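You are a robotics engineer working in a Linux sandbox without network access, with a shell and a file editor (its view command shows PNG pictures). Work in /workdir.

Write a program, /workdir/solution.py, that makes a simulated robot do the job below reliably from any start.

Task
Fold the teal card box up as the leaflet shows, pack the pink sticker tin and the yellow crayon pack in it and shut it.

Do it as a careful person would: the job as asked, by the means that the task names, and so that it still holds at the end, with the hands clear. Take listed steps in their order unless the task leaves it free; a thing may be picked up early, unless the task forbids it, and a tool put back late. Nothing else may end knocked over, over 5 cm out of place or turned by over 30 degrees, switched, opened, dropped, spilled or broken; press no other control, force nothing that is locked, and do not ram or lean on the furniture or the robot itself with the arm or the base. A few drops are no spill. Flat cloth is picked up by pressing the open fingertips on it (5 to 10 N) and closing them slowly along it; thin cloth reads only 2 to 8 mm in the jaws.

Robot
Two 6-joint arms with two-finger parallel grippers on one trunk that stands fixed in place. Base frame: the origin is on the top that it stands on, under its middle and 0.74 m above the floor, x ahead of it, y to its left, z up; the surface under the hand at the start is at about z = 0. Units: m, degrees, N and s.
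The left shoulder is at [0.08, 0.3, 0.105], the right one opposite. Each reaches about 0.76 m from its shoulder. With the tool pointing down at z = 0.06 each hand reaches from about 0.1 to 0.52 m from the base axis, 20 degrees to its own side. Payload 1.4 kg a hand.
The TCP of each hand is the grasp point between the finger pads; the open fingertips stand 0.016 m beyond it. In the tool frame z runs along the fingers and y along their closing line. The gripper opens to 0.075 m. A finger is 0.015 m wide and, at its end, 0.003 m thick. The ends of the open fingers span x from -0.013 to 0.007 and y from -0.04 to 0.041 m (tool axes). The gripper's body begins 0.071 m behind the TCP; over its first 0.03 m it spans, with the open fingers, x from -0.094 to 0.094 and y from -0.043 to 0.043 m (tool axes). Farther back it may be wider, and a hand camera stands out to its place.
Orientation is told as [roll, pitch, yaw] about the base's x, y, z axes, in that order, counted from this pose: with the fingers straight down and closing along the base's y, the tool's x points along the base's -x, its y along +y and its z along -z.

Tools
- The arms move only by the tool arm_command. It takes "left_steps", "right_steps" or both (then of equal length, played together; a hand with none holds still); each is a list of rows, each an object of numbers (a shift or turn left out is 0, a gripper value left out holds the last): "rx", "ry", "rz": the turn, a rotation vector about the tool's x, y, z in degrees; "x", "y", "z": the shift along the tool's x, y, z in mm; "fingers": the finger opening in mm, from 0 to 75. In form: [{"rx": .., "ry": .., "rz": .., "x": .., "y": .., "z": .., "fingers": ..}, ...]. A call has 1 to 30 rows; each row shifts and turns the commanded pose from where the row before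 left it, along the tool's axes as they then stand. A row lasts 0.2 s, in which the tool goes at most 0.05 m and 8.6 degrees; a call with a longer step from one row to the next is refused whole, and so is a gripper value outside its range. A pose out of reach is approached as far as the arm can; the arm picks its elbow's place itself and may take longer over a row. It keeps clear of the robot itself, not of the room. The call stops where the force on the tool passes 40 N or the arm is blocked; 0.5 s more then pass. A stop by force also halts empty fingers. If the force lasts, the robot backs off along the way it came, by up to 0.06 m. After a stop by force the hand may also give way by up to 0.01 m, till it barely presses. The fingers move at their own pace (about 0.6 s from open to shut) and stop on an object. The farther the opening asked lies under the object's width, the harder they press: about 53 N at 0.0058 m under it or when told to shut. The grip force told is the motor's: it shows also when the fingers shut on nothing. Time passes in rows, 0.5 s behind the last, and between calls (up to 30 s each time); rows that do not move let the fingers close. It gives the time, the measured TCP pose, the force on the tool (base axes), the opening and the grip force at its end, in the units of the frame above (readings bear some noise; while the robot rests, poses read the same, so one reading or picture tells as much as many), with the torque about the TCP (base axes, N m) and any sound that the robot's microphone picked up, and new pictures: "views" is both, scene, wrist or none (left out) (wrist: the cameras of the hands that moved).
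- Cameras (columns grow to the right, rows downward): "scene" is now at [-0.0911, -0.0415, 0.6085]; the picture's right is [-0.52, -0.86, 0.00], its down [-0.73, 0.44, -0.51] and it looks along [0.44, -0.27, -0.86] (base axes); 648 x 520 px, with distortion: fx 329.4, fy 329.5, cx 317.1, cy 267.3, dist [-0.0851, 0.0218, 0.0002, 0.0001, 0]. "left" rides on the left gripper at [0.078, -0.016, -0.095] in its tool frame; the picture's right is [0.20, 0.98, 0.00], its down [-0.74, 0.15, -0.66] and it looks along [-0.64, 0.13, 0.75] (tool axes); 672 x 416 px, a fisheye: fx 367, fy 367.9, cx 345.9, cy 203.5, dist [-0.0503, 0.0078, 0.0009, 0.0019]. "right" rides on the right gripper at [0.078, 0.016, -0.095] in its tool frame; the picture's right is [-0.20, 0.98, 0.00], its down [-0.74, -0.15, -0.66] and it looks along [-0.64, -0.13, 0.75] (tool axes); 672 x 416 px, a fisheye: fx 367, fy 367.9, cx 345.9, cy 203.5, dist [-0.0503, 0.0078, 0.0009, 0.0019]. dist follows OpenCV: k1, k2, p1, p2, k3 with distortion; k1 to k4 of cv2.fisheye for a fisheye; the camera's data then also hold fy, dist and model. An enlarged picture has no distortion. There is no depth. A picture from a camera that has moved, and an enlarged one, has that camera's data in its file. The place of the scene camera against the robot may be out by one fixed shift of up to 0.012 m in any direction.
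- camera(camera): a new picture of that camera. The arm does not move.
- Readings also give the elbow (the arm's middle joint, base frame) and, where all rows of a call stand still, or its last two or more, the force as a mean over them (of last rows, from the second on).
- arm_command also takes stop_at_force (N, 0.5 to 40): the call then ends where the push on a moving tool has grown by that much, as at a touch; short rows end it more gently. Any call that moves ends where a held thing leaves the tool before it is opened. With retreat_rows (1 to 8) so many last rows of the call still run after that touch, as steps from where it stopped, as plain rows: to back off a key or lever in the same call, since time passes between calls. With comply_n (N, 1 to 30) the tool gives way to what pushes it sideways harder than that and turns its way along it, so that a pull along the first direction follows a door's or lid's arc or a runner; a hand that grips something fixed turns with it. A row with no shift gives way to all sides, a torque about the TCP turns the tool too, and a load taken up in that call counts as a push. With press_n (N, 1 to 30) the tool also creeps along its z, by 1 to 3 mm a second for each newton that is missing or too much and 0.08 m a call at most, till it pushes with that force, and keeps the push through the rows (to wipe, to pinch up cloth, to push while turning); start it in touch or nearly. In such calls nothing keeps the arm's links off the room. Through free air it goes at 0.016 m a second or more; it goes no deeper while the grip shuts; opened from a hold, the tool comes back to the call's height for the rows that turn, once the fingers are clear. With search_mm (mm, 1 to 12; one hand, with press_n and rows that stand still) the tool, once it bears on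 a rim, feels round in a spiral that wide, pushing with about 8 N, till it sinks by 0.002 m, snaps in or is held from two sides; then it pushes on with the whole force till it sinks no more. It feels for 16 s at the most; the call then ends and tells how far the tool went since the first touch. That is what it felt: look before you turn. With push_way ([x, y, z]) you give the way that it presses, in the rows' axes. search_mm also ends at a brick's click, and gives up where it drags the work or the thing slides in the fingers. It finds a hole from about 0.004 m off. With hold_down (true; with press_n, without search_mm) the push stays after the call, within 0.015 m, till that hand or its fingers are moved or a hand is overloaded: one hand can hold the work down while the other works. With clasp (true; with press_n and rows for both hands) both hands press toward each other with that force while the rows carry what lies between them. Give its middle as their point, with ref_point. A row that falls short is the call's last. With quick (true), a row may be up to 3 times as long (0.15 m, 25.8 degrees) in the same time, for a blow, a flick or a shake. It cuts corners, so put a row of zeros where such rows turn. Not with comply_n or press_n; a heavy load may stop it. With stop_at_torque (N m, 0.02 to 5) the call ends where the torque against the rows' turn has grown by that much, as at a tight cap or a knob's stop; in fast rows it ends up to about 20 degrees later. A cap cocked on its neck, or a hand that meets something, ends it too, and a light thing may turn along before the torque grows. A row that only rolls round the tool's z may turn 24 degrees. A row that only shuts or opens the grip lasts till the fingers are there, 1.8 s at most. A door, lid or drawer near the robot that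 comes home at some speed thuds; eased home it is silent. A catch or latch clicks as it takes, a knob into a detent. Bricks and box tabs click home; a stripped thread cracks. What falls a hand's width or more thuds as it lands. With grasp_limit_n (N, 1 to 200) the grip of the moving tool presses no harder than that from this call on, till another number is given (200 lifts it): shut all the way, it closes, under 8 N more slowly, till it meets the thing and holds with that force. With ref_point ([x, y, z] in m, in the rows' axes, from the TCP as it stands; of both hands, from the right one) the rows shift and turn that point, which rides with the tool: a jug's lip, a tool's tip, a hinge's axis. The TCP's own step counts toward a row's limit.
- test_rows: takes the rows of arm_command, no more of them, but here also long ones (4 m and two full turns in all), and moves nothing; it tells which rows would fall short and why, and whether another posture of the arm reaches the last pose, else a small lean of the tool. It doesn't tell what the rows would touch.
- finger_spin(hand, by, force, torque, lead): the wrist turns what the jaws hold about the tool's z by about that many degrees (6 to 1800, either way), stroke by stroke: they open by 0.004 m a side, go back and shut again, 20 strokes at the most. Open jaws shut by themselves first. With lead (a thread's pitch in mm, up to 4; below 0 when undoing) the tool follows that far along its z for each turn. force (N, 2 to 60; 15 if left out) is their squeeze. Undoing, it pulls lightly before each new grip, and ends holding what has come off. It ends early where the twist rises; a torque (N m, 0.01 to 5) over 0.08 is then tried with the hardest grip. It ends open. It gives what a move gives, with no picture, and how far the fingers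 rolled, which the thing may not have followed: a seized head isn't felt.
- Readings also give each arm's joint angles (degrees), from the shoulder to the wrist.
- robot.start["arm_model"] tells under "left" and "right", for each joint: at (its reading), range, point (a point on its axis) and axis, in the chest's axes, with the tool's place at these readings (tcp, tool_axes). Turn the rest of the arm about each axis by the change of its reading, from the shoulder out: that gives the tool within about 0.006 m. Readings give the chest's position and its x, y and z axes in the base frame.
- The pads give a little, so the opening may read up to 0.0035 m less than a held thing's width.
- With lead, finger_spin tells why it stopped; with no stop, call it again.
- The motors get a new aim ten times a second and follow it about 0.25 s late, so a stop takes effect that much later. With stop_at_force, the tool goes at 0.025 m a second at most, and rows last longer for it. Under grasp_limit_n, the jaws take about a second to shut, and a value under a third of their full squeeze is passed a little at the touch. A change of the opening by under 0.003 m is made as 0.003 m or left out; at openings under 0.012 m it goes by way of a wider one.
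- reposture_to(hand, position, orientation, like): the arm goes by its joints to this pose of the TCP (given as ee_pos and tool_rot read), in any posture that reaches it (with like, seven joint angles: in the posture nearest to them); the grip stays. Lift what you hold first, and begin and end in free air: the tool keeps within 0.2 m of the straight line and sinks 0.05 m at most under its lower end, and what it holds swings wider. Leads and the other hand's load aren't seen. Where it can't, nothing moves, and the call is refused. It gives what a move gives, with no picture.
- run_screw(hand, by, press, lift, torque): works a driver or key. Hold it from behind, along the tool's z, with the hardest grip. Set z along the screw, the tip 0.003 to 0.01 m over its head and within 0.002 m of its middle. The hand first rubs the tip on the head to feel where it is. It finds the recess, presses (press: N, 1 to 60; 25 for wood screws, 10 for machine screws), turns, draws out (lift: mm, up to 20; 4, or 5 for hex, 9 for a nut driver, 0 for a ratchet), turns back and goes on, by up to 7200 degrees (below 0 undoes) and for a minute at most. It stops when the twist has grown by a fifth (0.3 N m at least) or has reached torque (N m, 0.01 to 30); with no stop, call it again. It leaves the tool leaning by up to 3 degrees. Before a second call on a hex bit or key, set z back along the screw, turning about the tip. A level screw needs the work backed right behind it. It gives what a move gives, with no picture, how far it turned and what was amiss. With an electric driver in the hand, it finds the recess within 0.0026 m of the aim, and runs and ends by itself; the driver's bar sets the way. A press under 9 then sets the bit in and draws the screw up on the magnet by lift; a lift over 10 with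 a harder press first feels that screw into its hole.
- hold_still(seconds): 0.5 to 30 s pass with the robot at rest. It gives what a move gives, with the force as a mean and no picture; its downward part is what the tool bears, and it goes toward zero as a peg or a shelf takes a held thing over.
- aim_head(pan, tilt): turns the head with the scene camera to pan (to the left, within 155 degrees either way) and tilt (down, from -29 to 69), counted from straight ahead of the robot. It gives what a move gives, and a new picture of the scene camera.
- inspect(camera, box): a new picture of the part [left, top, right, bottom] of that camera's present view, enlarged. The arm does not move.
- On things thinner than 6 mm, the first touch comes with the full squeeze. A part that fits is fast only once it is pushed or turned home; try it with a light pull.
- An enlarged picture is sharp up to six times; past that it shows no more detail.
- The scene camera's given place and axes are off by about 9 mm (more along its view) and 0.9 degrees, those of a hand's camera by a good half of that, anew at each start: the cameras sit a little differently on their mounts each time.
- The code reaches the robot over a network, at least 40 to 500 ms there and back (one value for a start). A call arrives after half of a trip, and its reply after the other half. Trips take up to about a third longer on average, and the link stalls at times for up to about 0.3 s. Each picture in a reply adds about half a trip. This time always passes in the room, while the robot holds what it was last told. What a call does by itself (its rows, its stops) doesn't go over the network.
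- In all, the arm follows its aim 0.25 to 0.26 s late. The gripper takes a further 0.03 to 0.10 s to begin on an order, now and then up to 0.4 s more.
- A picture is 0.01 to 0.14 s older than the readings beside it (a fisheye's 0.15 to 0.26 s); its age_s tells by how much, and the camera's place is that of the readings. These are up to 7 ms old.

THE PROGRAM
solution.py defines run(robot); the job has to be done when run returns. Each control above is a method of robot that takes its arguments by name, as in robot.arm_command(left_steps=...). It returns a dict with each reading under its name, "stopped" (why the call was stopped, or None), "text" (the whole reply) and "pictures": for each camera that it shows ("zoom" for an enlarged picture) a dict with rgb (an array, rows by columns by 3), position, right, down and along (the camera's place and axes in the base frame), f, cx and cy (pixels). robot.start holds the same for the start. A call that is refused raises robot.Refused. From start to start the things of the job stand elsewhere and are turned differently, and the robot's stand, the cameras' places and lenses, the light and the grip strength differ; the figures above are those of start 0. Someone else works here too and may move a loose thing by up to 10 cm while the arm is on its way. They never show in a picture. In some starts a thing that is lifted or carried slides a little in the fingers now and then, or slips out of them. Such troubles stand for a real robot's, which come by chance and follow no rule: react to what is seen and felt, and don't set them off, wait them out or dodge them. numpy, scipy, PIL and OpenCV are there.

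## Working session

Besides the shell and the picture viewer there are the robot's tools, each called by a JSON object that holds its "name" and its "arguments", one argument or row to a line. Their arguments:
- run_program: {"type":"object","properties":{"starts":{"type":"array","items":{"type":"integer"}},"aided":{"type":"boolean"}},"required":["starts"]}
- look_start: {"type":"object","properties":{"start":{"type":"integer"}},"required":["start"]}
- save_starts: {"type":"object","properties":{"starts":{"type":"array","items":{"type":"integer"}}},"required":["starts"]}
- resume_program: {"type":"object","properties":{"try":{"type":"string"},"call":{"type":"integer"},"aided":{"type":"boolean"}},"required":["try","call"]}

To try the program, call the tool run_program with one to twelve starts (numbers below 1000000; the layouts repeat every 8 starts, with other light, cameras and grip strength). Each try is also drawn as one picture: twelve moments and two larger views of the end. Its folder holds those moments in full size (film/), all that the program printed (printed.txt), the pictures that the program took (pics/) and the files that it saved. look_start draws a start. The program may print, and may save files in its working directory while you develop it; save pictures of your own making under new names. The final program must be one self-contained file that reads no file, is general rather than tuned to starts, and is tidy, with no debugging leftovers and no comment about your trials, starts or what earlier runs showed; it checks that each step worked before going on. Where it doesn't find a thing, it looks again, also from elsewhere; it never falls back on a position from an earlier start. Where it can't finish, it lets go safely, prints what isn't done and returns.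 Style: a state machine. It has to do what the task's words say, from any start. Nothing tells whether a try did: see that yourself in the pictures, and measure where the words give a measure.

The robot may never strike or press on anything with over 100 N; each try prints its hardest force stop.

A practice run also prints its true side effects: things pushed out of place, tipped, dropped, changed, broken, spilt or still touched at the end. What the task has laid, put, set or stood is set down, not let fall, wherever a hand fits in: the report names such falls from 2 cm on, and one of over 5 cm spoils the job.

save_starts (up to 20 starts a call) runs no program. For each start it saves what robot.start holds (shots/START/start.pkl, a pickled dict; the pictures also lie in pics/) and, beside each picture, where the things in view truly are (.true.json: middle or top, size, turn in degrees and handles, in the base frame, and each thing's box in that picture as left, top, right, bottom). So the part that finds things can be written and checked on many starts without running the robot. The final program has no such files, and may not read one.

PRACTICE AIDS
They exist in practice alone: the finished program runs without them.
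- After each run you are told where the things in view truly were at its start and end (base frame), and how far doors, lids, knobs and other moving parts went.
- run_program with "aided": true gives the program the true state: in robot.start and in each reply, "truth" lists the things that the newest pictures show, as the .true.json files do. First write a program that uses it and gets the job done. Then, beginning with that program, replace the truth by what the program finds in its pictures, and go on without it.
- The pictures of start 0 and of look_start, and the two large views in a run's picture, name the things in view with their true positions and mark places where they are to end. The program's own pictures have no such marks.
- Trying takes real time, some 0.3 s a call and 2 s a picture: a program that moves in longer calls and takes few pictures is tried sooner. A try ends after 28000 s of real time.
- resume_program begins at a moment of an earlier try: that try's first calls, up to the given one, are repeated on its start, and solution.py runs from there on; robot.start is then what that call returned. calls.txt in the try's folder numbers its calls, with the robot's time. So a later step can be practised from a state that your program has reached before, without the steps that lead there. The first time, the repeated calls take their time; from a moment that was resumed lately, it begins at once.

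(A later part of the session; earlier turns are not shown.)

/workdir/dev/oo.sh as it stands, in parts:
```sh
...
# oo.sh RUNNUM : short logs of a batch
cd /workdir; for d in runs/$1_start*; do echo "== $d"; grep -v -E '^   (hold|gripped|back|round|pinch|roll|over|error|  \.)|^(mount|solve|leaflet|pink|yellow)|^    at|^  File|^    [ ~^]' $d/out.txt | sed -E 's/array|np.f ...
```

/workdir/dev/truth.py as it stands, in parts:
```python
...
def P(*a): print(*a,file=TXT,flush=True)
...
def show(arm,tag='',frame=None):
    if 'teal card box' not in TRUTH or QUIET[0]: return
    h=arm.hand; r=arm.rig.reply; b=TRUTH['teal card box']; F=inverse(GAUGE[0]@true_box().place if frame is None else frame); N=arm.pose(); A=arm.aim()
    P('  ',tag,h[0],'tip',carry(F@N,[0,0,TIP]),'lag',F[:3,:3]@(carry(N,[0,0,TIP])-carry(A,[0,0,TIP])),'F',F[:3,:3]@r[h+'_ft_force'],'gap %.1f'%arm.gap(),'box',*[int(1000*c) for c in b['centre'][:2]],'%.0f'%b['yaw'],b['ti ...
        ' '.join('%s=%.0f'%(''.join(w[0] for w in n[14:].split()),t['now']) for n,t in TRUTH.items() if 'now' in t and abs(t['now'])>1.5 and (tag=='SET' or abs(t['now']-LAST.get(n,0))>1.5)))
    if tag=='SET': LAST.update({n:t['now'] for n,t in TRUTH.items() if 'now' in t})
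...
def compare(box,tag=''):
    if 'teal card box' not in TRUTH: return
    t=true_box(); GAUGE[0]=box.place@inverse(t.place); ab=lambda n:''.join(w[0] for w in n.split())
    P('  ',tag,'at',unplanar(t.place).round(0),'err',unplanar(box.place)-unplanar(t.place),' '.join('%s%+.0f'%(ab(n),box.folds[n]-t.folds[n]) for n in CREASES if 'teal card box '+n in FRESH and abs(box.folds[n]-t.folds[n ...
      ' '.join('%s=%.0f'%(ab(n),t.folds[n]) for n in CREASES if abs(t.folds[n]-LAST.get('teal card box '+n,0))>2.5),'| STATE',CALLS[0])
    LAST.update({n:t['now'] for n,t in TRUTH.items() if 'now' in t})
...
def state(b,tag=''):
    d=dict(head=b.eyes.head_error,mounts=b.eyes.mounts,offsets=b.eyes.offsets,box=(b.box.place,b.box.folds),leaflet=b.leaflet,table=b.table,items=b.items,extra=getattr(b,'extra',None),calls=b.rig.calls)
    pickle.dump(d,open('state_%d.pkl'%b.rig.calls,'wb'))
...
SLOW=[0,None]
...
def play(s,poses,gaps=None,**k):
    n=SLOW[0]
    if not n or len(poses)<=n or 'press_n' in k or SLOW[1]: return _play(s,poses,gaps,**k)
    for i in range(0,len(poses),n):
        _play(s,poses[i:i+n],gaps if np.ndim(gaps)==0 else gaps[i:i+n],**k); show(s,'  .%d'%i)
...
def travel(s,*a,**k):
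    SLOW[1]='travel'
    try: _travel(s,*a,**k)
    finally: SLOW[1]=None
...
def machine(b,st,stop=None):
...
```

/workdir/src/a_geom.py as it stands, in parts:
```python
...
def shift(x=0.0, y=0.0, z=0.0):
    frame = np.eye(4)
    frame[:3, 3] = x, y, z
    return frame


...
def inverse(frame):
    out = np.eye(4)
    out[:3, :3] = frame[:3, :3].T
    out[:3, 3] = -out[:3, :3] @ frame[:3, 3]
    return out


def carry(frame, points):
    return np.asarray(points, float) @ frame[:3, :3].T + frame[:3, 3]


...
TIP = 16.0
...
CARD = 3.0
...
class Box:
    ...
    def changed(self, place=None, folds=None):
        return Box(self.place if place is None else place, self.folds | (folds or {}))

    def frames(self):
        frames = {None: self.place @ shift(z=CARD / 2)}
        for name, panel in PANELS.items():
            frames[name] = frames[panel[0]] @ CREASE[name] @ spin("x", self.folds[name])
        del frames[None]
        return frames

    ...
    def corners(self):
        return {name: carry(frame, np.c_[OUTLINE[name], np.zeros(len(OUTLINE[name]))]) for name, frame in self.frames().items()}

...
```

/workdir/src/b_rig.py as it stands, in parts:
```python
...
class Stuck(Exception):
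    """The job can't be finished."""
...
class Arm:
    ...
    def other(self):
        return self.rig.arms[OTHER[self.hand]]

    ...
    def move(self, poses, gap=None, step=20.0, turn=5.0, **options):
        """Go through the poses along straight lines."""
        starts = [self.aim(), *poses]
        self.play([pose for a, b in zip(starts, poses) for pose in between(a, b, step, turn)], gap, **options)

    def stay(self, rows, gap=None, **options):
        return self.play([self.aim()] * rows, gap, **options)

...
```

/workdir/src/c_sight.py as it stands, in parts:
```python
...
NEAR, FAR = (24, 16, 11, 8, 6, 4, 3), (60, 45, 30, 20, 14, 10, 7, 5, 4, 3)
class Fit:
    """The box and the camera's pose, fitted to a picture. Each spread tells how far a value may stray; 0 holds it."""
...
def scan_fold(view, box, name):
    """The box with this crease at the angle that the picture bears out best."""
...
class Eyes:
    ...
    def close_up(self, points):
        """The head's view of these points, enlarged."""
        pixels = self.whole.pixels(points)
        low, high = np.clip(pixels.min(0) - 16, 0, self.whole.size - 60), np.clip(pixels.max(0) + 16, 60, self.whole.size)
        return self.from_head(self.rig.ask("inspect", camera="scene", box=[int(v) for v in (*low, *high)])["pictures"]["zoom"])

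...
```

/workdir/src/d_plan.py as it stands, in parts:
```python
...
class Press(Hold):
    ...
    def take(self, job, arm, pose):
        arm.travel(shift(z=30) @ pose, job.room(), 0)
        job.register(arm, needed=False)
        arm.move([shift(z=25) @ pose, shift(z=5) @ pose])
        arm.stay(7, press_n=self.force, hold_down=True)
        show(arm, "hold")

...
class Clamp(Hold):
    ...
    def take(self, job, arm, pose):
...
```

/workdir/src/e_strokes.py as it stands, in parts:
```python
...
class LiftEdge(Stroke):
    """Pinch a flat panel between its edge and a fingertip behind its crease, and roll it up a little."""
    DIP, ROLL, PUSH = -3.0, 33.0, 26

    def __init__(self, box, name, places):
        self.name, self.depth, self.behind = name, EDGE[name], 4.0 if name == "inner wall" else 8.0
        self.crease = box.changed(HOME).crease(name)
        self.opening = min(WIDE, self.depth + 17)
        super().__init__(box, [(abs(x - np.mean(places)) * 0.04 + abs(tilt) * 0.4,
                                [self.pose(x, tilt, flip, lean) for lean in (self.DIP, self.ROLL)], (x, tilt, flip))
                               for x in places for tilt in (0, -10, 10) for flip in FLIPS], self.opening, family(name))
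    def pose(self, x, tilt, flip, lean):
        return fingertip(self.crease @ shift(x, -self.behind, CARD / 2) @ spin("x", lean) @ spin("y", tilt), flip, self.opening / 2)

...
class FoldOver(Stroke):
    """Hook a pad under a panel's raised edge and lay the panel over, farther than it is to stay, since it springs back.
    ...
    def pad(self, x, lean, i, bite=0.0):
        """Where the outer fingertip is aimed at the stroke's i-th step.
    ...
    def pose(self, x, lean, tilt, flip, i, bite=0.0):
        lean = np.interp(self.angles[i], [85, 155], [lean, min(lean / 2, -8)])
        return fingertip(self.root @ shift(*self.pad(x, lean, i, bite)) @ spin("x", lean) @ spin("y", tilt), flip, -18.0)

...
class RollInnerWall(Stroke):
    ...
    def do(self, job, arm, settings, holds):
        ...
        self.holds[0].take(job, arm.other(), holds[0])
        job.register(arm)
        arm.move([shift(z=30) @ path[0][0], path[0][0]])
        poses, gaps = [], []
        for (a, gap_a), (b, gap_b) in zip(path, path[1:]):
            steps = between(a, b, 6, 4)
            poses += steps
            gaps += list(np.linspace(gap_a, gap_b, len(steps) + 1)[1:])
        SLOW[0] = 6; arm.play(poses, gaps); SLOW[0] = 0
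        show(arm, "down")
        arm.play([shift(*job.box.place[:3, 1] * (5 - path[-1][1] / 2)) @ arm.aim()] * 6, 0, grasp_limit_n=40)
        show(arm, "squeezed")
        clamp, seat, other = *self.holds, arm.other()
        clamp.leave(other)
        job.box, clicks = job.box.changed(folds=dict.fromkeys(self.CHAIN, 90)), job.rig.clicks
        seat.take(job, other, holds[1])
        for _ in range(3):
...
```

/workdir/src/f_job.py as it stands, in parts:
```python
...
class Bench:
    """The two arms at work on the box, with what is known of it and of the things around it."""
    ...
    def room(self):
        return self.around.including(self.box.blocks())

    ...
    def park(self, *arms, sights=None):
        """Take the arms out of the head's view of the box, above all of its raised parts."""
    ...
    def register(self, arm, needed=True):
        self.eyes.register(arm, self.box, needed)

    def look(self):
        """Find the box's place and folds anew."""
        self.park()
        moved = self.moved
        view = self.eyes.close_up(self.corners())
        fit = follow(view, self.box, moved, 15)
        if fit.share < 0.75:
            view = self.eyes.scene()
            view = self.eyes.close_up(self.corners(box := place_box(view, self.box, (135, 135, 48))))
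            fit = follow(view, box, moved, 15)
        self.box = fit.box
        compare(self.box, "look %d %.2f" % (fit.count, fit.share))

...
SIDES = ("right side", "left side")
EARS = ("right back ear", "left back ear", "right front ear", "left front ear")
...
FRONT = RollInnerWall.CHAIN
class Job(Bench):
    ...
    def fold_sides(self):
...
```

```bash
cd /workdir && cat dev/m.sh dev/st.sh dev/o.sh; cat > /tmp/x.py <<'E'
def main(b):
    def do(self, job, arm, settings, holds):
        place, root = job.box.place, job.box.place @ self.root
        landing = np.array([settings[0], carry(self.frames[0], [0, self.depth + 8, 0])[1], -CARD / 2])
        start = shift(*root[:3, :3] @ (landing - self.pad(*settings[:2], 0))) @ place @ self.pose(*settings, 0)
        arm.travel(shift(z=30) @ start, job.room(), self.gap)
        self.holds[0].take(job, arm.other(), holds[0])
        job.register(arm)
        arm.move([shift(z=20) @ start, shift(z=6) @ start]); show(arm,'above',root)
        arm.stay(6, press_n=4,views='wrist'); show(arm,'landed',root)
        P("   error", round((arm.pose() - start)[2, 3], 1), 'edge', carry(self.frames[0],[0,self.depth,0]), 'pad', carry(inverse(root)@arm.pose(),[0,18*settings[3],TIP]),carry(inverse(root)@arm.pose(),[0,-18*settings[3],TIP]))
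        level = shift(z=np.clip((arm.pose() - start)[2, 3], -8, 8) + 2)
        place, start = level @ place, level @ start
        for p in [shift(*root[:3, 1] * -reach) @ start for reach in (10, 19)] + [place @ self.pose(*settings, i, 8) for i in range(4)]:
            arm.move([p],views='wrist'); show(arm,'step',root); P('      pad',carry(inverse(root)@arm.pose(),[0,18*settings[3],TIP]),carry(inverse(root)@arm.pose(),[0,-18*settings[3],TIP]))
        raise Stuck()
    FoldOver.do=do
    b.moves=4
    b.fold_sides()
E
dev/m.sh /tmp/x.py; dev/st.sh 060_start5 122
```

```text
#!/bin/bash
cd /workdir; cat src/a_geom.py src/b_rig.py src/c_sight.py src/d_plan.py src/e_strokes.py src/f_job.py dev/truth.py "$@" > solution.py; python3 -m py_compile solution.py
#!/bin/bash
# st.sh RUN N : embed that run's state_N.pkl
cd /workdir; echo "STATE='$(base64 -w0 runs/$1/state_$2.pkl)'" >> solution.py
#!/bin/bash
cd /workdir; d=$(ls -d runs/* | tail -1); echo $d; cat $d/out.txt; tail -15 $d/printed.txt
```

{"name": "resume_program", "arguments": {
  "try": "060_start5",
  "call": 122,
  "aided": true
}}

```text
start 5: the program ran to its end; ended at 340 s after 14 calls; force stops 1, the hardest at 48 N; side effects: mail box is still touched; picture: runs/061_start5/film.png
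truly, at the start (base frame, m): teal card box middle [0.184, -0.14, 0.002], turned -8.0 degrees; pink sticker tin middle [0.042, -0.456, 0.009], turned -19.0 degrees; teal card box inside top [0.184, -0.138, 0.003], turned -8.0 degrees; yellow crayon pack middle [0.234, -0.498, 0.008], turned -28.0 degrees; teal card box lid flap middle [0.231, 0.174, 0.002], turned to 0.0 degrees (shut 90.0, open 0.0); teal card box inner wall middle [0.159, -0.313, 0.002], turned to -0.0 degrees (shut 90.0, open 0.0); teal card box right lid wing middle [0.325, 0.062, 0.002], turned to 0.0 degrees (shut 90.0, open 0.0); teal card box wall top middle [0.163, -0.281, 0.002], turned to -0.0 degrees (shut 90.0, open 0.0); teal card box lid middle [0.216, 0.074, 0.002], turned to 0.0 degrees (shut 90.0, open 0.0); teal card box front wall middle [0.168, -0.249, 0.002], turned to -0.0 degrees (shut 90.0, open 0.0); teal card box right front ear middle [0.288, -0.264, 0.002], turned to -0.0 degrees (shut 90.0, open 0.0); teal card box left front ear middle [0.049, -0.228, 0.002], turned to -0.0 degrees (shut 90.0, open 0.0); teal card box left lid wing middle [0.108, 0.094, 0.002], turned to 0.0 degrees (shut 90.0, open 0.0); teal card box right back ear middle [0.319, -0.051, 0.002], turned to 0.0 degrees (shut 90.0, open 0.0); card box leaflet middle [0.527, -0.08, 0.133], turned -83.0 degrees; teal card box back wall middle [0.2, -0.03, 0.002], turned to -0.0 degrees (shut 90.0, open 0.0)
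truly, at the end (base frame, m): teal card box middle [0.221, -0.03, 0.002], turned 36.0 degrees; pink sticker tin middle [0.042, -0.456, 0.009], turned -19.0 degrees; teal card box inside top [0.22, -0.029, 0.003], turned 36.0 degrees; yellow crayon pack middle [0.234, -0.498, 0.008], turned -28.0 degrees; teal card box left side middle [0.124, -0.1, 0.007], turned to 10.1 degrees (shut 90.0, open 0.0); teal card box right front ear middle [0.369, -0.054, 0.029], turned to -23.0 degrees (shut 90.0, open 0.0); teal card box right side middle [0.299, 0.025, 0.03], turned to 82.5 degrees (shut 90.0, open 0.0); teal card box front wall middle [0.286, -0.12, 0.002], turned to 0.0 degrees (shut 90.0, open 0.0); teal card box left back ear middle [0.061, -0.013, 0.006], turned to -0.5 degrees (shut 90.0, open 0.0); teal card box wall top middle [0.305, -0.147, 0.002], turned to -0.0 degrees (shut 90.0, open 0.0); teal card box inner wall middle [0.323, -0.173, 0.002], turned to -0.0 degrees (shut 90.0, open 0.0); teal card box left front ear middle [0.186, -0.188, 0.007], turned to 0.0 degrees (shut 90.0, open 0.0); teal card box right back ear middle [0.248, 0.117, 0.029], turned to -24.3 degrees (shut 90.0, open 0.0); teal card box back wall middle [0.157, 0.06, 0.002], turned to 0.0 degrees (shut 90.0, open 0.0); teal card box left lid wing middle [0.005, 0.085, 0.002], turned to 0.3 degrees (shut 90.0, open 0.0); card box leaflet middle [0.527, -0.08, 0.133], turned -83.0 degrees
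truly, parts that move: teal card box lid flap turns from 90 (shut) to 0 (open) degrees: 0 at the start, 0 to 0 on the way, 0 at the end; teal card box inner wall turns from 90 (shut) to 0 (open) degrees: -0 at the start, -0 to -0 on the way, -0 at the end; teal card box right lid wing turns from 90 (shut) to 0 (open) degrees: 0 at the start, 0 to 0.1 on the way, 0.1 at the end; teal card box wall top turns from 90 (shut) to 0 (open) degrees: -0 at the start, -0 to -0 on the way, -0 at the end; teal card box lid turns from 90 (shut) to 0 (open) degrees: 0 at the start, -0.1 to 0.2 on the way, -0.1 at the end; teal card box front wall turns from 90 (shut) to 0 (open) degrees: -0 at the start, -0 to 0.1 on the way, 0 at the end; teal card box right front ear turns from 90 (shut) to 0 (open) degrees: -0 at the start, -50.7 to -0 on the way, -23 at the end; teal card box left front ear turns from 90 (shut) to 0 (open) degrees: -0 at the start, -0 to 0.1 on the way, 0 at the end
```

```bash
cd /workdir && dev/o.sh | cut -c1-200 | head -40; d=$(ls -td runs/* | head -1); ls $d/pics | grep png | tail -12
```

```text
runs/061_start5
    at [221. -30.  35.] err [7.6 1.6 0.8]  | rs=82 ls=10 rfe=-23 rbe=-24 | STATE 123
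-- FoldOver left side 10.5 right (30, -30, -25, 1) [array([ 50., -60.,   3.])] call 123
   hold l tip [ 49.6 -58.8   3.9] lag [-0.4  1.2  0. ] F [ 0.3  2.  17.5] gap 0.0 box 221 -30 36 0 
   register right 147 0.84 [ 1.3 -0.2 -2.6]
   above r tip [29.4 49.2 14. ] lag [-0.6 -0.4  0.5] F [0.2 0.7 1.6] gap 36.4 box 221 -30 36 0 
   landed r tip [29.4 49.6 12.2] lag [-0.6 -0.  -0.1] F [-2.8  2.6  7.4] gap 36.4 box 221 -30 36 0 
   error 4.8 edge [ 0.  57.3 10.1] pad [29.3 65.2  3.3] [29.5 34.  21.2]
   step r tip [28.4 48.   9.8] lag [-1.6  8.4 -4.5] F [-5.6 13.8 18.3] gap 36.7 box 221 -30 36 0 
      pad [28.3 64.   1.5] [28.5 32.  18. ]
STOPPED call 136 stopped in row 1 (right hand): the force on the tool passed its limit at 48 N (the readings are from after the stop); the commanded pose is now the measured one {'left_ee_pos': [0.294
Traceback (most recent call last):
  File "solution.py", line 1807, in run
    try: main(begin(robot))
         ~~~~^^^^^^^^^^^^^^
  File "solution.py", line 1854, in main
    b.fold_sides()
    ~~~~~~~~~~~~^^
  File "solution.py", line 1683, in fold_sides
    self.lay_over(name, (-30, -15, 0, 15, 30), {name: [168]}, 24, spots, {name: 86} | dict.fromkeys(ears, -35), ears)
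    ~~~~~~~~~~~~~^^^^^^^^^^^^^^^^^^^^^^^^^^^^^^^^^^^^^^^^^^^^^^^^^^^^^^^^^^^^^^^^^^^^^^^^^^^^^^^^^^^^^^^^^^^^^^^^^^^^
  File "solution.py", line 1670, in lay_over
    self.work(FoldOver(self.box, name, places, shape, force, spots, touched), folds)
    ~~~~~~~~~^^^^^^^^^^^^^^^^^^^^^^^^^^^^^^^^^^^^^^^^^^^^^^^^^^^^^^^^^^^^^^^^^^^^^^^
  File "solution.py", line 1643, in work
    self.perform(stroke, self.box.changed(folds=folds))
    ~~~~~~~~~~~~^^^^^^^^^^^^^^^^^^^^^^^^^^^^^^^^^^^^^^^
  File "solution.py", line 1575, in perform
    stroke.do(self, arm, settings, holds)
    ~~~~~~~~~^^^^^^^^^^^^^^^^^^^^^^^^^^^^
  File "solution.py", line 1850, in do
    arm.move([p],views='wrist'); show(arm,'step',root); P('      pad',carry(inverse(root)@arm.pose(),[0,18*settings[3],TIP]),carry(inverse(root)@arm.pose(),[0,-18*settings[3],TIP]))
    ~~~~~~~~^^^^^^^^^^^^^^^^^^^
  File "solution.py", line 434, in move
    self.play([pose for a, b in zip(starts, poses) for pose in between(a, b, step, turn)], gap, **options)
    ~~~~~~~~~^^^^^^^^^^^^^^^^^^^^^^^^^^^^^^^^^^^^^^^^^^^^^^^^^^^^^^^^^^^^^^^^^^^^^^^^^^^^^^^^^^^^^^^^^^^^^
  File "solution.py", line 1814, in play
    if not n or len(poses)<=n or 'press_n' in k or SLOW[1]: return _play(s,poses,gaps,**k)
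                                                                   ~~~~~^^^^^^^^^^^^^^^^^^
  File "solution.py", line 421, in play
153_zoom.png
154_scene.png
160_left.png
164_right.png
166_right.png
167_right.png
168_right.png
```

```bash
cd /workdir && grep -h STOPPED runs/060_start[1347]/out.txt | sed -E 's/stopped in row 1 //; s/the force on the tool passed.*measured one//' | sed -E "s/'(left|right)_joint angles'/J/g" | cut -c1-330; sed -n '100,116p' runs/060_start3/calls.txt | cut -c1-260; grep -h -E 'pinch|roll ' runs/060_start*/out.txt | cut -c1-130 | head -60
```

```text
STOPPED call 44 (left hand):  {'left_ee_pos': [0.288, 0.1855, 0.018], 'left_ft_force': [2.6, -1.4, 6.6], J: [29.2, 11.9, 0.0, 116.8, 53.3, 87.6, -24.8], 'right_ee_pos': [0.2736, -0.3744, 0.2004], 'right_ft_force': [-1.0, -0.1, -0.7], J: [-20.3, -10.2, 0.0, 95.5, 81.1, 88.3, -0.6], "left joints allow a turn about the tool's z of"
STOPPED call 113 (left hand):  {'left_ee_pos': [0.1601, 0.0983, 0.02], 'left_ft_force': [-0.4, -3.6, 9.5], J: [68.0, 1.8, 0.0, 127.2, 48.4, 92.6, -12.9], 'right_ee_pos': [0.2722, -0.3776, 0.2013], 'right_ft_force': [-1.1, 1.0, 0.0], J: [-21.8, -10.0, 0.0, 95.3, 81.4, 88.4, 3.1], "left joints allow a turn about the tool's z of": 
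STOPPED call 126 (left hand):  {'left_ee_pos': [0.1615, 0.0985, 0.0199], 'left_ft_force': [1.1, -2.5, 8.7], J: [67.7, 2.3, 0.0, 126.8, 48.8, 92.6, -12.8], 'right_ee_pos': [0.2722, -0.3777, 0.2013], 'right_ft_force': [-0.8, 0.8, -0.2], J: [-21.8, -10.0, 0.0, 95.3, 81.4, 88.4, 3.1], "left joints allow a turn about the tool's z of"
STOPPED call 87 (left hand):  {'left_ee_pos': [0.1313, 0.0922, 0.02], 'left_ft_force': [-0.2, -1.3, 5.2], J: [72.6, 6.2, 0.0, 123.4, 53.3, 91.7, -1.5], 'right_ee_pos': [0.2789, -0.3781, 0.201], 'right_ft_force': [-1.3, 0.9, -0.1], J: [-19.5, -9.7, 0.0, 95.2, 80.0, 89.5, -2.9], "left joints allow a turn about the tool's z of": [1
STOPPED call 99 (left hand):  {'left_ee_pos': [0.1328, 0.0921, 0.02], 'left_ft_force': [-0.9, -1.4, 5.5], J: [72.3, 6.5, 0.0, 123.1, 53.5, 91.8, -1.6], 'right_ee_pos': [0.2792, -0.3783, 0.201], 'right_ft_force': [-0.3, 0.3, -0.8], J: [-19.5, -9.6, 0.0, 95.1, 80.0, 89.5, -2.9], "left joints allow a turn about the tool's z of": [1
STOPPED call 111 (left hand):  {'left_ee_pos': [0.1351, 0.0917, 0.0198], 'left_ft_force': [-0.9, -2.0, 7.6], J: [71.9, 6.7, 0.0, 122.9, 53.4, 91.8, -2.1], 'right_ee_pos': [0.2796, -0.3788, 0.201], 'right_ft_force': [-0.9, -0.6, -1.1], J: [-19.5, -9.6, 0.0, 95.0, 80.0, 89.5, -2.9], "left joints allow a turn about the tool's z of"
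STOPPED call 100 (right hand):  {'left_ee_pos': [0.2645, 0.1828, 0.2069], 'left_ft_force': [1.3, -0.3, 1.4], J: [29.5, -10.9, 0.0, 94.9, 79.0, 89.9, 1.6], 'right_ee_pos': [0.2323, -0.3741, 0.0161], 'right_ft_force': [3.3, -3.2, 9.5], J: [-23.6, 4.8, 0.0, 127.3, 55.7, 89.7, 0.3], "right joints allow a turn about the tool's z of":
100 271.7 s arm_command
101 272.6 s reposture_to
102 277.8 s arm_command
103 278.6 s reposture_to
104 281.8 s arm_command
105 283.0 s arm_command
106 283.1 s inspect
107 290.2 s arm_command
108 291.2 s arm_command
109 292.4 s arm_command
110 294.4 s arm_command
111 295.6 s arm_command
112 296.8 s arm_command
113 298.1 s arm_command
114 298.9 s arm_command
115 300.3 s arm_command
116 302.6 s arm_command
   pinch r tip [ 2.1 24.9 -1. ] lag [ 2.2 -4.5 -0.1] F [-4.4 -0.5 24.3] gap 65.1 box 157 -147 5 0 
   roll r tip [ 0.9 24.5 16.3] lag [ 1.   0.6 -7.1] F [-0.3 -0.5 -0.2] gap 35.2 box 168 -148 6 0 rs=9
   pinch l tip [-2.6 26.3 -0.2] lag [-2.7 -3.2 -0.1] F [ 2.2  1.7 25.1] gap 65.3 box 191 110 38 0 
   roll l tip [-0.4 24.7 19. ] lag [-0.5  0.8 -5.2] F [ 2.8 -2.6  7.4] gap 42.9 box 194 116 38 0 rs=9 rfe=3
   pinch r tip [ 1.6 30.2 -1.6] lag [ 1.7  0.8 -0. ] F [-4.7  1.5 23.8] gap 63.0 box 303 -166 37 0 
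   roll r tip [ 2.  26.5 19.3] lag [ 2.   2.8 -2.8] F [0.  0.5 1.2] gap 48.3 box 301 -167 37 0 ls=8
   pinch l tip [-4.  26.5  1. ] lag [-4.  -3.  -0.2] F [ 2.3 -0.5 24.4] gap 63.6 box 167 126 12 0 
   roll l tip [-2.  25.4 18.3] lag [-2.   1.4 -6.8] F [ 0.6 -1.4  3.4] gap 43.4 box 172 127 12 0 rs=6
   pinch l tip [-2.7 26.4  0.9] lag [-2.7 -3.1 -0.2] F [ 3.7  0.2 24.4] gap 63.3 box 172 128 12 0 
   roll l tip [-0.9 26.7 19.6] lag [-0.9  2.6 -5.3] F [1.1 0.6 0.7] gap 46.5 box 172 128 12 0 rs=10
   pinch l tip [ 2.7 27.7 -1. ] lag [ 2.7 -1.8 -0.1] F [-3.4  2.4 24.7] gap 66.4 box 209 128 27 0 
   roll l tip [ 1.8 23.8 18.2] lag [ 1.8  0.  -5.6] F [2.1 0.3 1.2] gap 50.1 box 210 128 27 0 ls=8
   pinch l tip [ 3.5 25.5 -1. ] lag [ 3.5 -4.  -0.1] F [-2.2  2.1 24.1] gap 65.0 box 228 127 27 0 
   roll l tip [ 2.4 23.4 16.6] lag [ 2.4 -0.2 -6.7] F [-1.8 -1.6  1.6] gap 46.8 box 227 127 27 0 ls=12
   pinch l tip [-3.1 25.5 -0.2] lag [-3.1 -3.9  0.1] F [ 3.2 -0.5 23.7] gap 64.3 box 192 111 -8 0 
   roll l tip [-1.9 27.5 19.5] lag [-1.9  3.5 -4.2] F [ 0.8 -2.   7.5] gap 45.6 box 201 111 -8 0 rs=7
   pinch l tip [-2.5 25.5 -1. ] lag [-2.5 -4.   0.1] F [ 1.9 -0.2 25.4] gap 63.2 box 200 112 -8 0 
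   roll l tip [-0.5 28.4 17.5] lag [-0.5  4.4 -5.2] F [-0.1 -1.7  7.7] gap 42.2 box 206 112 -8 0 rs=12
   pinch l tip [-26.6  27.8  -2.2] lag [ 3.3 -1.7  0.1] F [-1.4  4.3 25.7] gap 65.7 box 279 153 7 0 
   roll l tip [-27.2  23.6  18.3] lag [ 2.7  0.1 -3.8] F [-1.5 -2.2  5.7] gap 50.6 box 278 153 7 0 ls=7
   pinch r tip [23.2 26.4 -0.6] lag [ 3.3 -6.3 -0.2] F [-1.5  2.9 25. ] gap 60.1 box 303 16 17 0 
   roll r tip [23.7 27.5 21.9] lag [ 3.7  0.6 -0.3] F [-3.6 -5.  17.3] gap 57.1 box 301 9 18 0 iw=31 wt=10
   pinch l tip [-1.8 26.3  0. ] lag [-1.9 -3.2 -0.2] F [ 2.3  1.3 25.8] gap 63.5 box 178 114 18 0 
   roll l tip [-0.1 25.3 19.5] lag [-0.1  1.6 -4.6] F [-1.2 -3.1  9.6] gap 47.9 box 182 116 18 0 rs=8
   pinch l tip [ 3.  26.7 -1.6] lag [ 3.  -2.7 -0.1] F [-3.1  1.4 23.6] gap 67.0 box 240 120 17 0 
   roll l tip [ 3.4 23.3 17.9] lag [ 3.4 -0.4 -5.5] F [0.1 0.3 1.4] gap 50.2 box 239 120 17 0 ls=8
   pinch r tip [ 2.1 25.6 -0.5] lag [ 2.2 -3.9 -0.1] F [-2.9 -0.6 24.1] gap 65.4 box 186 -140 -8 0 
   roll r tip [ 0.5 26.3 18.8] lag [ 0.6  2.3 -5.3] F [ 0.2 -3.1  6.9] gap 46.8 box 192 -143 -8 0 rs=8
   pinch l tip [ 3.3 28.1 -2.8] lag [ 3.3 -1.4  0.1] F [-3.4  1.5 26.1] gap 65.7 box 229 -26 36 0 
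   roll l tip [ 2.3 24.8 12.9] lag [ 2.2  0.8 -8.8] F [-0.4 -2.4  6.8] gap 38.5 box 224 -30 36 0 ls=6
   pinch l tip [ 1.8 28.5 -2.9] lag [ 1.8 -0.9  0.1] F [-2.   1.1 26.2] gap 65.2 box 224 -29 36 0 
   roll l tip [ 0.4 25.9 14.1] lag [ 0.4  1.8 -7.3] F [-2.3 -3.6 10. ] gap 42.8 box 219 -33 35 0 ls=10
   pinch r tip [ 3.4 24.4 -1.3] lag [ 3.4 -5.   0. ] F [-4.1  2.7 26.5] gap 64.9 box 215 -122 1 0 
   roll r tip [ 2.5 28.2 19.5] lag [ 2.5  4.3 -3.5] F [-1.1 -1.3  8.9] gap 49.3 box 226 -124 1 0 rs=9
   pinch r tip [26.4 28.9 -1. ] lag [-3.6 -0.5  0.2] F [ 1.3  2.  25.1] gap 64.9 box 260 -123 0 0 
   roll r tip [27.3 24.7 18.4] lag [-2.6  1.1 -4.6] F [-0.1 -1.2  1.9] gap 47.3 box 259 -123 0 0 ls=7
   pinch r tip [25.4 27.8 -1.2] lag [-4.6 -1.7  0.2] F [ 1.4  6.2 25.2] gap 66.0 box 258 -124 0 0 
   roll r tip [26.6 23.5 18.3] lag [-3.3  0.  -4.9] F [-0.7 -0.1  0.4] gap 48.3 box 260 -124 0 0 ls=12
   pinch r tip [ 3.6 29.8 -0.8] lag [ 3.7 -2.9 -0.1] F [-3.1 -0.2 26.8] gap 59.8 box 275 -127 0 0 
   roll r tip [ 2.7 26.3 20.5] lag [ 2.7 -1.  -1.4] F [-3.1 -4.9 17.4] gap 58.1 box 273 -130 0 0 iw=29 wt=10
   pinch r tip [-13.1  22.   -2. ] lag [ 1.9 -7.3  0.3] F [-5.6  0.5 25.9] gap 64.3 box 262 -219 52 0 
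   roll r tip [-9.6 27.5 18.2] lag [ 5.5  3.9 -3.5] F [1.3 1.  2.3] gap 43.2 box 272 -210 50 0 rs=8 rfe=4
   pinch r tip [-27.9  27.8   0.3] lag [ 2.1 -1.6  0.2] F [-6.   3.4 23.5] gap 63.6 box 248 -244 67 0 
   roll r tip [-27.3  24.3  18.8] lag [ 2.7  0.6 -5.1] F [2.2 0.4 0.9] gap 43.9 box 246 -247 67 0 ls=4
   pinch r tip [-26.9  26.9   0.2] lag [ 3.1 -2.5  0.2] F [-6.   0.9 24.9] gap 64.8 box 246 -244 67 0 
   roll r tip [-27.4  23.7  19.4] lag [ 2.6  0.1 -4.8] F [ 1.5  1.8 -0.2] gap 45.4 box 245 -245 67 0 ls=7
   pinch r tip [-27.6  27.3   0.7] lag [ 2.4 -2.2  0.1] F [-5.   1.9 25. ] gap 63.4 box 244 -242 67 0 
   roll r tip [-29.8  24.5  19. ] lag [ 0.2  0.8 -5.3] F [-1.8 -1.2 -0.6] gap 38.4 box 244 -243 67 0 
```

```bash
cd /workdir && python3 - <<'E'
import re
p='src/e_strokes.py'; s=open(p).read()
s=s.replace("DIP, ROLL, PUSH = -3.0, 33.0, 26","DIP, ROLL, PUSH = -3.0, 33.0, 22")
s=s.replace("""        level = shift(z=np.clip((arm.pose() - start)[2, 3], -8, 8) + 2)
        place, start = level @ place, level @ start
        arm.move([shift(*root[:3, 1] * -reach) @ start for reach in (10, 19)] + [place @ self.pose(*settings, i, 8) for i in range(21)])
""","""        level = shift(z=np.clip((arm.pose() - start)[2, 3], -8, 8) + 6)
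        place, start = level @ place, level @ start
        arm.move([shift(*root[:3, 1] * -reach) @ start for reach in (0, 0, 7, 13, 19)])
        show(arm, "hooked", root)
        arm.move([place @ self.pose(*settings, i, 8) for i in range(21)])
""")
s=s.replace("SLOW[0] = 6; arm.play(poses, gaps); SLOW[0] = 0","arm.play(poses, gaps)")
open(p,'w').write(s)
E
cat > /tmp/x.py <<'E'
def main(b):
    b.box=b.box.changed(folds=dict.fromkeys(FRONT+SIDES+EARS[2:],90))
    def look(b):
        b.park(); view=b.eyes.close_up(b.corners())
        fit=Fit(view,b.box,15,reaches=FAR[2:]); box=fit.box
        for n in b.moved: box=scan_fold(view,box,n)
        fit=Fit(view,box,15,(0,0),dict.fromkeys(b.moved,8.0),(7,5,4,3)); b.box=fit.box
        compare(b.box,"look %d %.2f"%(fit.count,fit.share)); state(b)
    Bench.look=look
    b.look()
    machine(b,b.crease_lid_parts)
E
dev/m.sh /tmp/x.py; dev/st.sh 060_start6 350
```

```text
(no output)
```

{"name": "resume_program", "arguments": {
  "try": "060_start6",
  "call": 350,
  "aided": true
}}

```text
start 6: the program ran to its end; ended at 1399 s after 283 calls; force stops 0; side effects: none; picture: runs/062_start6/film.png
truly, at the start (base frame, m): teal card box middle [0.214, -0.122, 0.002], turned 1.0 degrees; pink sticker tin middle [0.169, -0.439, 0.009], turned 30.0 degrees; teal card box inside top [0.214, -0.12, 0.003], turned 1.0 degrees; yellow crayon pack middle [0.328, -0.404, 0.008], turned 32.0 degrees; teal card box right lid wing middle [0.321, 0.099, 0.002], turned to 0.0 degrees (shut 90.0, open 0.0); teal card box lid flap middle [0.211, 0.196, 0.002], turned to 0.0 degrees (shut 90.0, open 0.0); teal card box lid middle [0.212, 0.095, 0.002], turned to 0.0 degrees (shut 90.0, open 0.0);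 teal card box right back ear middle [0.334, -0.013, 0.002], turned to 0.0 degrees (shut 90.0, open 0.0); card box leaflet middle [0.515, -0.027, 0.133], turned -98.0 degrees; teal card box left lid wing middle [0.102, 0.097, 0.002], turned to 0.0 degrees (shut 90.0, open 0.0); teal card box back wall middle [0.213, -0.011, 0.002], turned to -0.0 degrees (shut 90.0, open 0.0); teal card box inner wall middle [0.216, -0.297, 0.002], turned to -0.0 degrees (shut 90.0, open 0.0); teal card box wall top middle [0.216, -0.265, 0.002], turned to -0.0 degrees (shut 90.0, open 0.0); teal card box left front ear middle [0.095, -0.231, 0.002], turned to -0.0 degrees (shut 90.0, open 0.0); teal card box right side middle [0.335, -0.12, 0.002], turned to -0.0 degrees (shut 90.0, open 0.0); teal card box front wall middle [0.215, -0.232, 0.002], turned to -0.0 degrees (shut 90.0, open 0.0)
truly, at the end (base frame, m): teal card box middle [0.26, 0.005, 0.002], turned -21.0 degrees; pink sticker tin middle [0.169, -0.439, 0.009], turned 30.0 degrees; teal card box inside top [0.261, 0.006, 0.003], turned -21.0 degrees; yellow crayon pack middle [0.328, -0.404, 0.008], turned 32.0 degrees; teal card box lid flap middle [0.366, 0.276, 0.026], turned to 93.0 degrees (shut 90.0, open 0.0); teal card box left lid wing middle [0.26, 0.241, 0.024], turned to 90.8 degrees (shut 90.0, open 0.0); teal card box lid middle [0.339, 0.206, 0.002], turned to 0.1 degrees (shut 90.0, open 0.0); teal card box right lid wing middle [0.423, 0.177, 0.024], turned to 86.5 degrees (shut 90.0, open 0.0); teal card box left back ear middle [0.232, 0.104, 0.031], turned to 81.3 degrees (shut 90.0, open 0.0); teal card box back wall middle [0.301, 0.108, 0.002], turned to -0.1 degrees (shut 90.0, open 0.0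); teal card box wall top middle [0.232, -0.069, 0.06], turned to 88.8 degrees (shut 90.0, open 0.0); teal card box front wall middle [0.231, -0.072, 0.031], turned to 89.5 degrees (shut 90.0, open 0.0); teal card box right back ear middle [0.349, 0.061, 0.03], turned to 77.6 degrees (shut 90.0, open 0.0); teal card box inner wall middle [0.233, -0.065, 0.031], turned to 90.5 degrees (shut 90.0, open 0.0); teal card box left front ear middle [0.174, -0.046, 0.031], turned to 89.6 degrees (shut 90.0, open 0.0); teal card box left side middle [0.175, 0.038, 0.031], turned to 89.2 degrees (shut 90.0, open 0.0)
truly, parts that move: teal card box right lid wing turns from 90 (shut) to 0 (open) degrees: 0 at the start, 0 to 172 on the way, 86.5 at the end; teal card box lid flap turns from 90 (shut) to 0 (open) degrees: 0 at the start, -0.6 to 172 on the way, 93 at the end; teal card box lid turns from 90 (shut) to 0 (open) degrees: 0 at the start, -0.6 to 1.8 on the way, 0.1 at the end; teal card box right back ear turns from 90 (shut) to 0 (open) degrees: 0 at the start, -52.8 to 149.2 on the way, 77.6 at the end; teal card box left lid wing turns from 90 (shut) to 0 (open) degrees: 0 at the start, -2.2 to 172 on the way, 90.8 at the end; teal card box back wall turns from 90 (shut) to 0 (open) degrees: -0 at the start, -11.2 to 1.2 on the way, -0.1 at the end; teal card box inner wall turns from 90 (shut) to 0 (open) degrees: -0 at the start, -0.1 to 122.9 on the way, 90.5 at the end; teal card box wall top turns from 90 (shut) to 0 (open) degrees: -0 at the start, -0 to 90.4 on the way, 88.8 at the end
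```

```bash
cd /workdir; dev/o.sh | sed -E 's/array|np.float64//g' | cut -c1-170 | head -80
```

```text
runs/062_start6
    at [259.  30.  -7.] err [-8.6  4.   1.4] rfe-8 lfe-13 fw-3 wt-85 iw-89 | rfe=90 rbe=78 lfe=90 lbe=82 fw=90 wt=89 iw=90 | STATE 351
   look 428 0.90 at [259.  30.  -7.] err [-9.2  3.9  1.3]  |  | STATE 354
-- LiftEdge right lid wing 20.0 left (-18, 0, -1) [] call 354
   pinch l tip [-15.9  22.5  -0.9] lag [ 2.1 -2.6  0.2] F [-4.6  1.  20.9] gap 54.7 box 259 30 -7 0 rs=91 ls=89
   roll l tip [-14.5  27.1  17.6] lag [ 3.5  6.5 -2.5] F [ 0.7 -2.   1.7] gap 39.4 box 266 27 -7 0 rlw=10 rs=91 ls=89
   look 430 0.90 at [265.  25.  -6.] err [-9.5  4.4  1.2]  | rs=91 ls=89 rlw=10 | STATE 368
-- FoldOver right lid wing 8.1 left (-30, -15, -12, -1) [([-60., 180.,   3.])] call 368
   hold r tip [-60.9 179.9   2. ] lag [-0.9 -0.2  0. ] F [-2.  -5.1 17. ] gap 0.0 box 265 25 -6 0 
   register left 87 0.99 [ 3.8 -3.   3.9]
   error 3.4
   hooked l tip [-30.   29.7   6.4] lag [-0.   9.6 -6.1] F [-0.1  5.2  1. ] gap 36.0 box 265 25 -6 0 
   over l tip [-29.4 -53.8  17.4] lag [ 0.6 -0.7 -3.5] F [0.  0.6 1.4] gap 36.0 box 268 28 -5 0 
   press l tip [-28.1 -53.5   7.4] lag [ 1.9 -0.5 -0. ] F [-3.2  0.4  8.7] gap 36.0 box 268 28 -5 0 
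   look 431 0.91 at [268.  28.  -5.] err [-8.7  4.6  1.5]  |  | STATE 388
-- FoldOver right lid wing 8.1 left (-30, -15, -12, -1) [([-60., 180.,   3.])] call 388
   hold r tip [-61.  178.4   2.2] lag [-1.1 -0.6  0.1] F [-0.1 -4.3 18.7] gap 0.0 box 268 29 -5 0 
   register left 84 0.99 [ 3.9 -3.5  4.4]
   error 4.1
   hooked l tip [-30.3  29.8   7.2] lag [-0.3  9.8 -6. ] F [-0.9  4.7  2. ] gap 36.0 box 268 29 -5 0 
   over l tip [-30.1 -54.6  17.7] lag [-0.1 -1.5 -3.9] F [-0.3  0.6  0.3] gap 36.0 box 271 31 -4 0 
   press l tip [-29.2 -54.3   7.6] lag [ 0.8 -1.2  0. ] F [-4.5 -0.1 10.5] gap 36.0 box 271 31 -4 0 
   look 432 0.91 at [271.  31.  -4.] err [-8.8  4.1  1.3]  |  | STATE 408
-- FoldOver right lid wing 8.2 left (-5, -22, -25, -1) [([-60., 180.,   3.])] call 408
   hold r tip [-62.8 179.7   1.8] lag [-2.8 -0.3 -0.1] F [ 1.1 -3.8 19.9] gap 0.0 box 271 31 -4 0 
   register left 186 0.88 [ 4.  -2.9  3.9]
   error 4.9
   hooked l tip [-3.  29.6 10.5] lag [ 2.   8.8 -5.7] F [-0.8  5.1  2.6] gap 36.0 box 271 31 -4 0 
   over l tip [ -1.7 -41.5  21.3] lag [ 3.3 11.5 -2.1] F [0.1 4.  4.4] gap 36.0 box 273 35 -3 0 rlw=148
   press l tip [ -1.3 -45.6  11.7] lag [ 3.8  7.4 -0.3] F [-4.9  1.8 11.3] gap 36.0 box 273 35 -3 0 rlw=172
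   look 432 0.90 at [273.  35.  -3.] err [-9.2  4.3  1.2]  | rlw=87 | STATE 427
MOVE [263.8  -0.7 -16.4] 9.8
-- Carry  20.0 left  [] call 427
   gripped l tip [-93.    0.2  32.4] lag [ 0.4 -0.2 -1.1] F [-0.3 -0.1  0.7] gap 2.4 box 275 35 -2 0 
   look 408 0.97 at [275.  -4. -17.] err [-8.6  4.6  1.3]  |  | STATE 436
-- LiftEdge left lid wing 20.0 left (18, 0, 1) [] call 436
   pinch l tip [16.1 23.3 -0.6] lag [-1.9 -1.9 -0.1] F [ 3.5  5.4 19.4] gap 57.8 box 273 -4 -17 0 
   roll l tip [17.2 18.1 16.8] lag [-0.8 -1.9 -4.7] F [ 0.4 -1.2 -0.3] gap 41.1 box 274 -4 -17 0 llw=7
   look 409 0.96 at [273.  -4. -17.] err [-7.8  4.2  1.4]  | llw=7 | STATE 449
-- LiftEdge left lid wing 20.0 left (18, 0, 1) [] call 449
   pinch l tip [17.  24.3 -0.2] lag [-1.  -0.9 -0.1] F [ 2.9  2.9 20.2] gap 56.1 box 272 -4 -17 0 
   roll l tip [19.2 19.1 16.3] lag [ 1.2 -1.  -5.2] F [ 0.2 -2.1  0. ] gap 30.6 box 273 -4 -17 0 
   look 408 0.96 at [273.  -5. -17.] err [-8.4  4.6  1.1]  |  | STATE 462
-- LiftEdge left lid wing 20.0 left (18, 0, 1) [] call 462
   pinch l tip [16.5 24.7 -0.4] lag [-1.5 -0.5 -0. ] F [ 3.9  4.2 20. ] gap 55.8 box 271 -4 -17 0 
   roll l tip [17.7 19.8 16.7] lag [-0.3 -0.3 -4.4] F [-0.9  3.1  0. ] gap 34.7 box 271 -5 -17 0 llw=10
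   look 408 0.96 at [271.  -5. -17.] err [-8.1  4.1  1.4]  |  | STATE 475
-- FoldOver left lid wing 13.0 left (18, -30, 25, 1) [([ -0., 180.,   3.])] call 475
   register right 153 0.84 [-1.2  0.7  0. ]
   hold r tip [ -2.5 178.    2.3] lag [-2.5 -2.  -0.1] F [ 2.2 -4.6 18.1] gap 0.0 box 271 -5 -17 0 
   error 7.2
   hooked l tip [13.3 30.4 17. ] lag [-4.7  8.5 -3.7] F [-0.6  3.6 -0.4] gap 36.0 box 271 -5 -17 0 
   over l tip [ 17.5 -53.5  26.7] lag [-0.5 -0.9 -0.2] F [0.1 0.4 0.2] gap 36.0 box 267 1 -20 0 
   press l tip [ 16.7 -53.4  12.2] lag [-1.3 -0.7  0.2] F [ 7.2  3.2 14.2] gap 36.0 box 268 1 -20 0 
   look 373 0.96 at [268.   1. -19.] err [-8.7  4.9  1.2]  |  | STATE 494
-- FoldOver left lid wing 14.8 left (30, -30, 12, 1) [([ -0., 180.,   3.])] call 494
   hold r tip [ -1.9 179.7   1.4] lag [-1.9 -0.2 -0.1] F [ 2.6 -2.8 18. ] gap 0.0 box 268 1 -20 0 
   error 6.0
   hooked l tip [27.5 32.8 13.8] lag [-2.5 10.7 -5.7] F [1.1 6.9 0.4] gap 36.4 box 267 1 -20 0 llw=3
   over l tip [ 30.1 -53.3  25.8] lag [ 0.1 -0.6  0.2] F [-0.2  0.2  0.1] gap 36.0 box 267 2 -20 0 llw=11
   press l tip [ 29.3 -52.6   9.2] lag [-0.7  0.   0.1] F [ 5.   4.5 17.5] gap 36.0 box 267 2 -20 0 llw=11
   look 374 0.96 at [267.   1. -20.] err [-8.   4.6  1.4]  |  | STATE 513
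-- FoldOver left lid wing 14.8 left (30, -30, 12, 1) [([ -0., 180.,   3.])] call 513
   hold r tip [ -3.  177.6   1.2] lag [-3.  -2.3 -0.1] F [ 3.5 -1.8 18.1] gap 0.0 box 267 1 -20 0 
   error 6.6
   hooked l tip [27.  30.2 14.9] lag [-3.   8.5 -5.2] F [-1.1  3.2 -0.2] gap 36.0 box 267 1 -20 0 
   over l tip [ 29.5 -53.3  25.9] lag [-0.5 -0.7 -0.4] F [-0.3  0.9  0.7] gap 36.0 box 265 4 -21 0 
   press l tip [ 29.4 -53.5   9.2] lag [-0.6 -0.9  0.1] F [ 4.8  3.1 14. ] gap 36.0 box 265 4 -21 0 
   look 372 0.97 at [265.   4. -21.] err [-8.2  4.6  1.4]  |  | STATE 532
-- FoldOver left lid wing 15.2 left (18, -30, 12, 1) [([ -0., 180.,   3.])] call 532
   hold r tip [ -3.  178.2   1.6] lag [-3.  -1.7 -0.1] F [ 2.7 -2.1 17.8] gap 0.0 box 265 4 -21 0 
   error 6.8
   hooked l tip [15.4 32.8 15.5] lag [-2.6 11.  -4.8] F [ 0.6  6.3 -0.3] gap 36.4 box 265 4 -21 0 llw=5
   over l tip [ 16.5 -52.3  27.3] lag [-1.5  0.4  0.8] F [1.2 0.1 1.1] gap 36.0 box 265 4 -21 0 llw=12
   press l tip [ 16.6 -52.7   9.9] lag [-1.4  0.   0. ] F [ 4.4  3.1 10.2] gap 36.0 box 265 4 -21 0 llw=12
   look 371 0.96 at [265.   4. -21.] err [-8.3  4.8  1.3]  |  | STATE 551
-- FoldOver left lid wing 15.2 left (18, -30, 12, 1) [([ -0., 180.,   3.])] call 551
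   hold r tip [ -3.2 177.6   1.7] lag [-3.2 -2.2 -0.1] F [ 2.7 -1.9 18.7] gap 0.0 box 265 4 -21 0 
   error 7.3
   hooked l tip [15.6 30.6 15.8] lag [-2.4  9.2 -4.9] F [0.2 4.  0.8] gap 36.0 box 265 4 -21 0 
```

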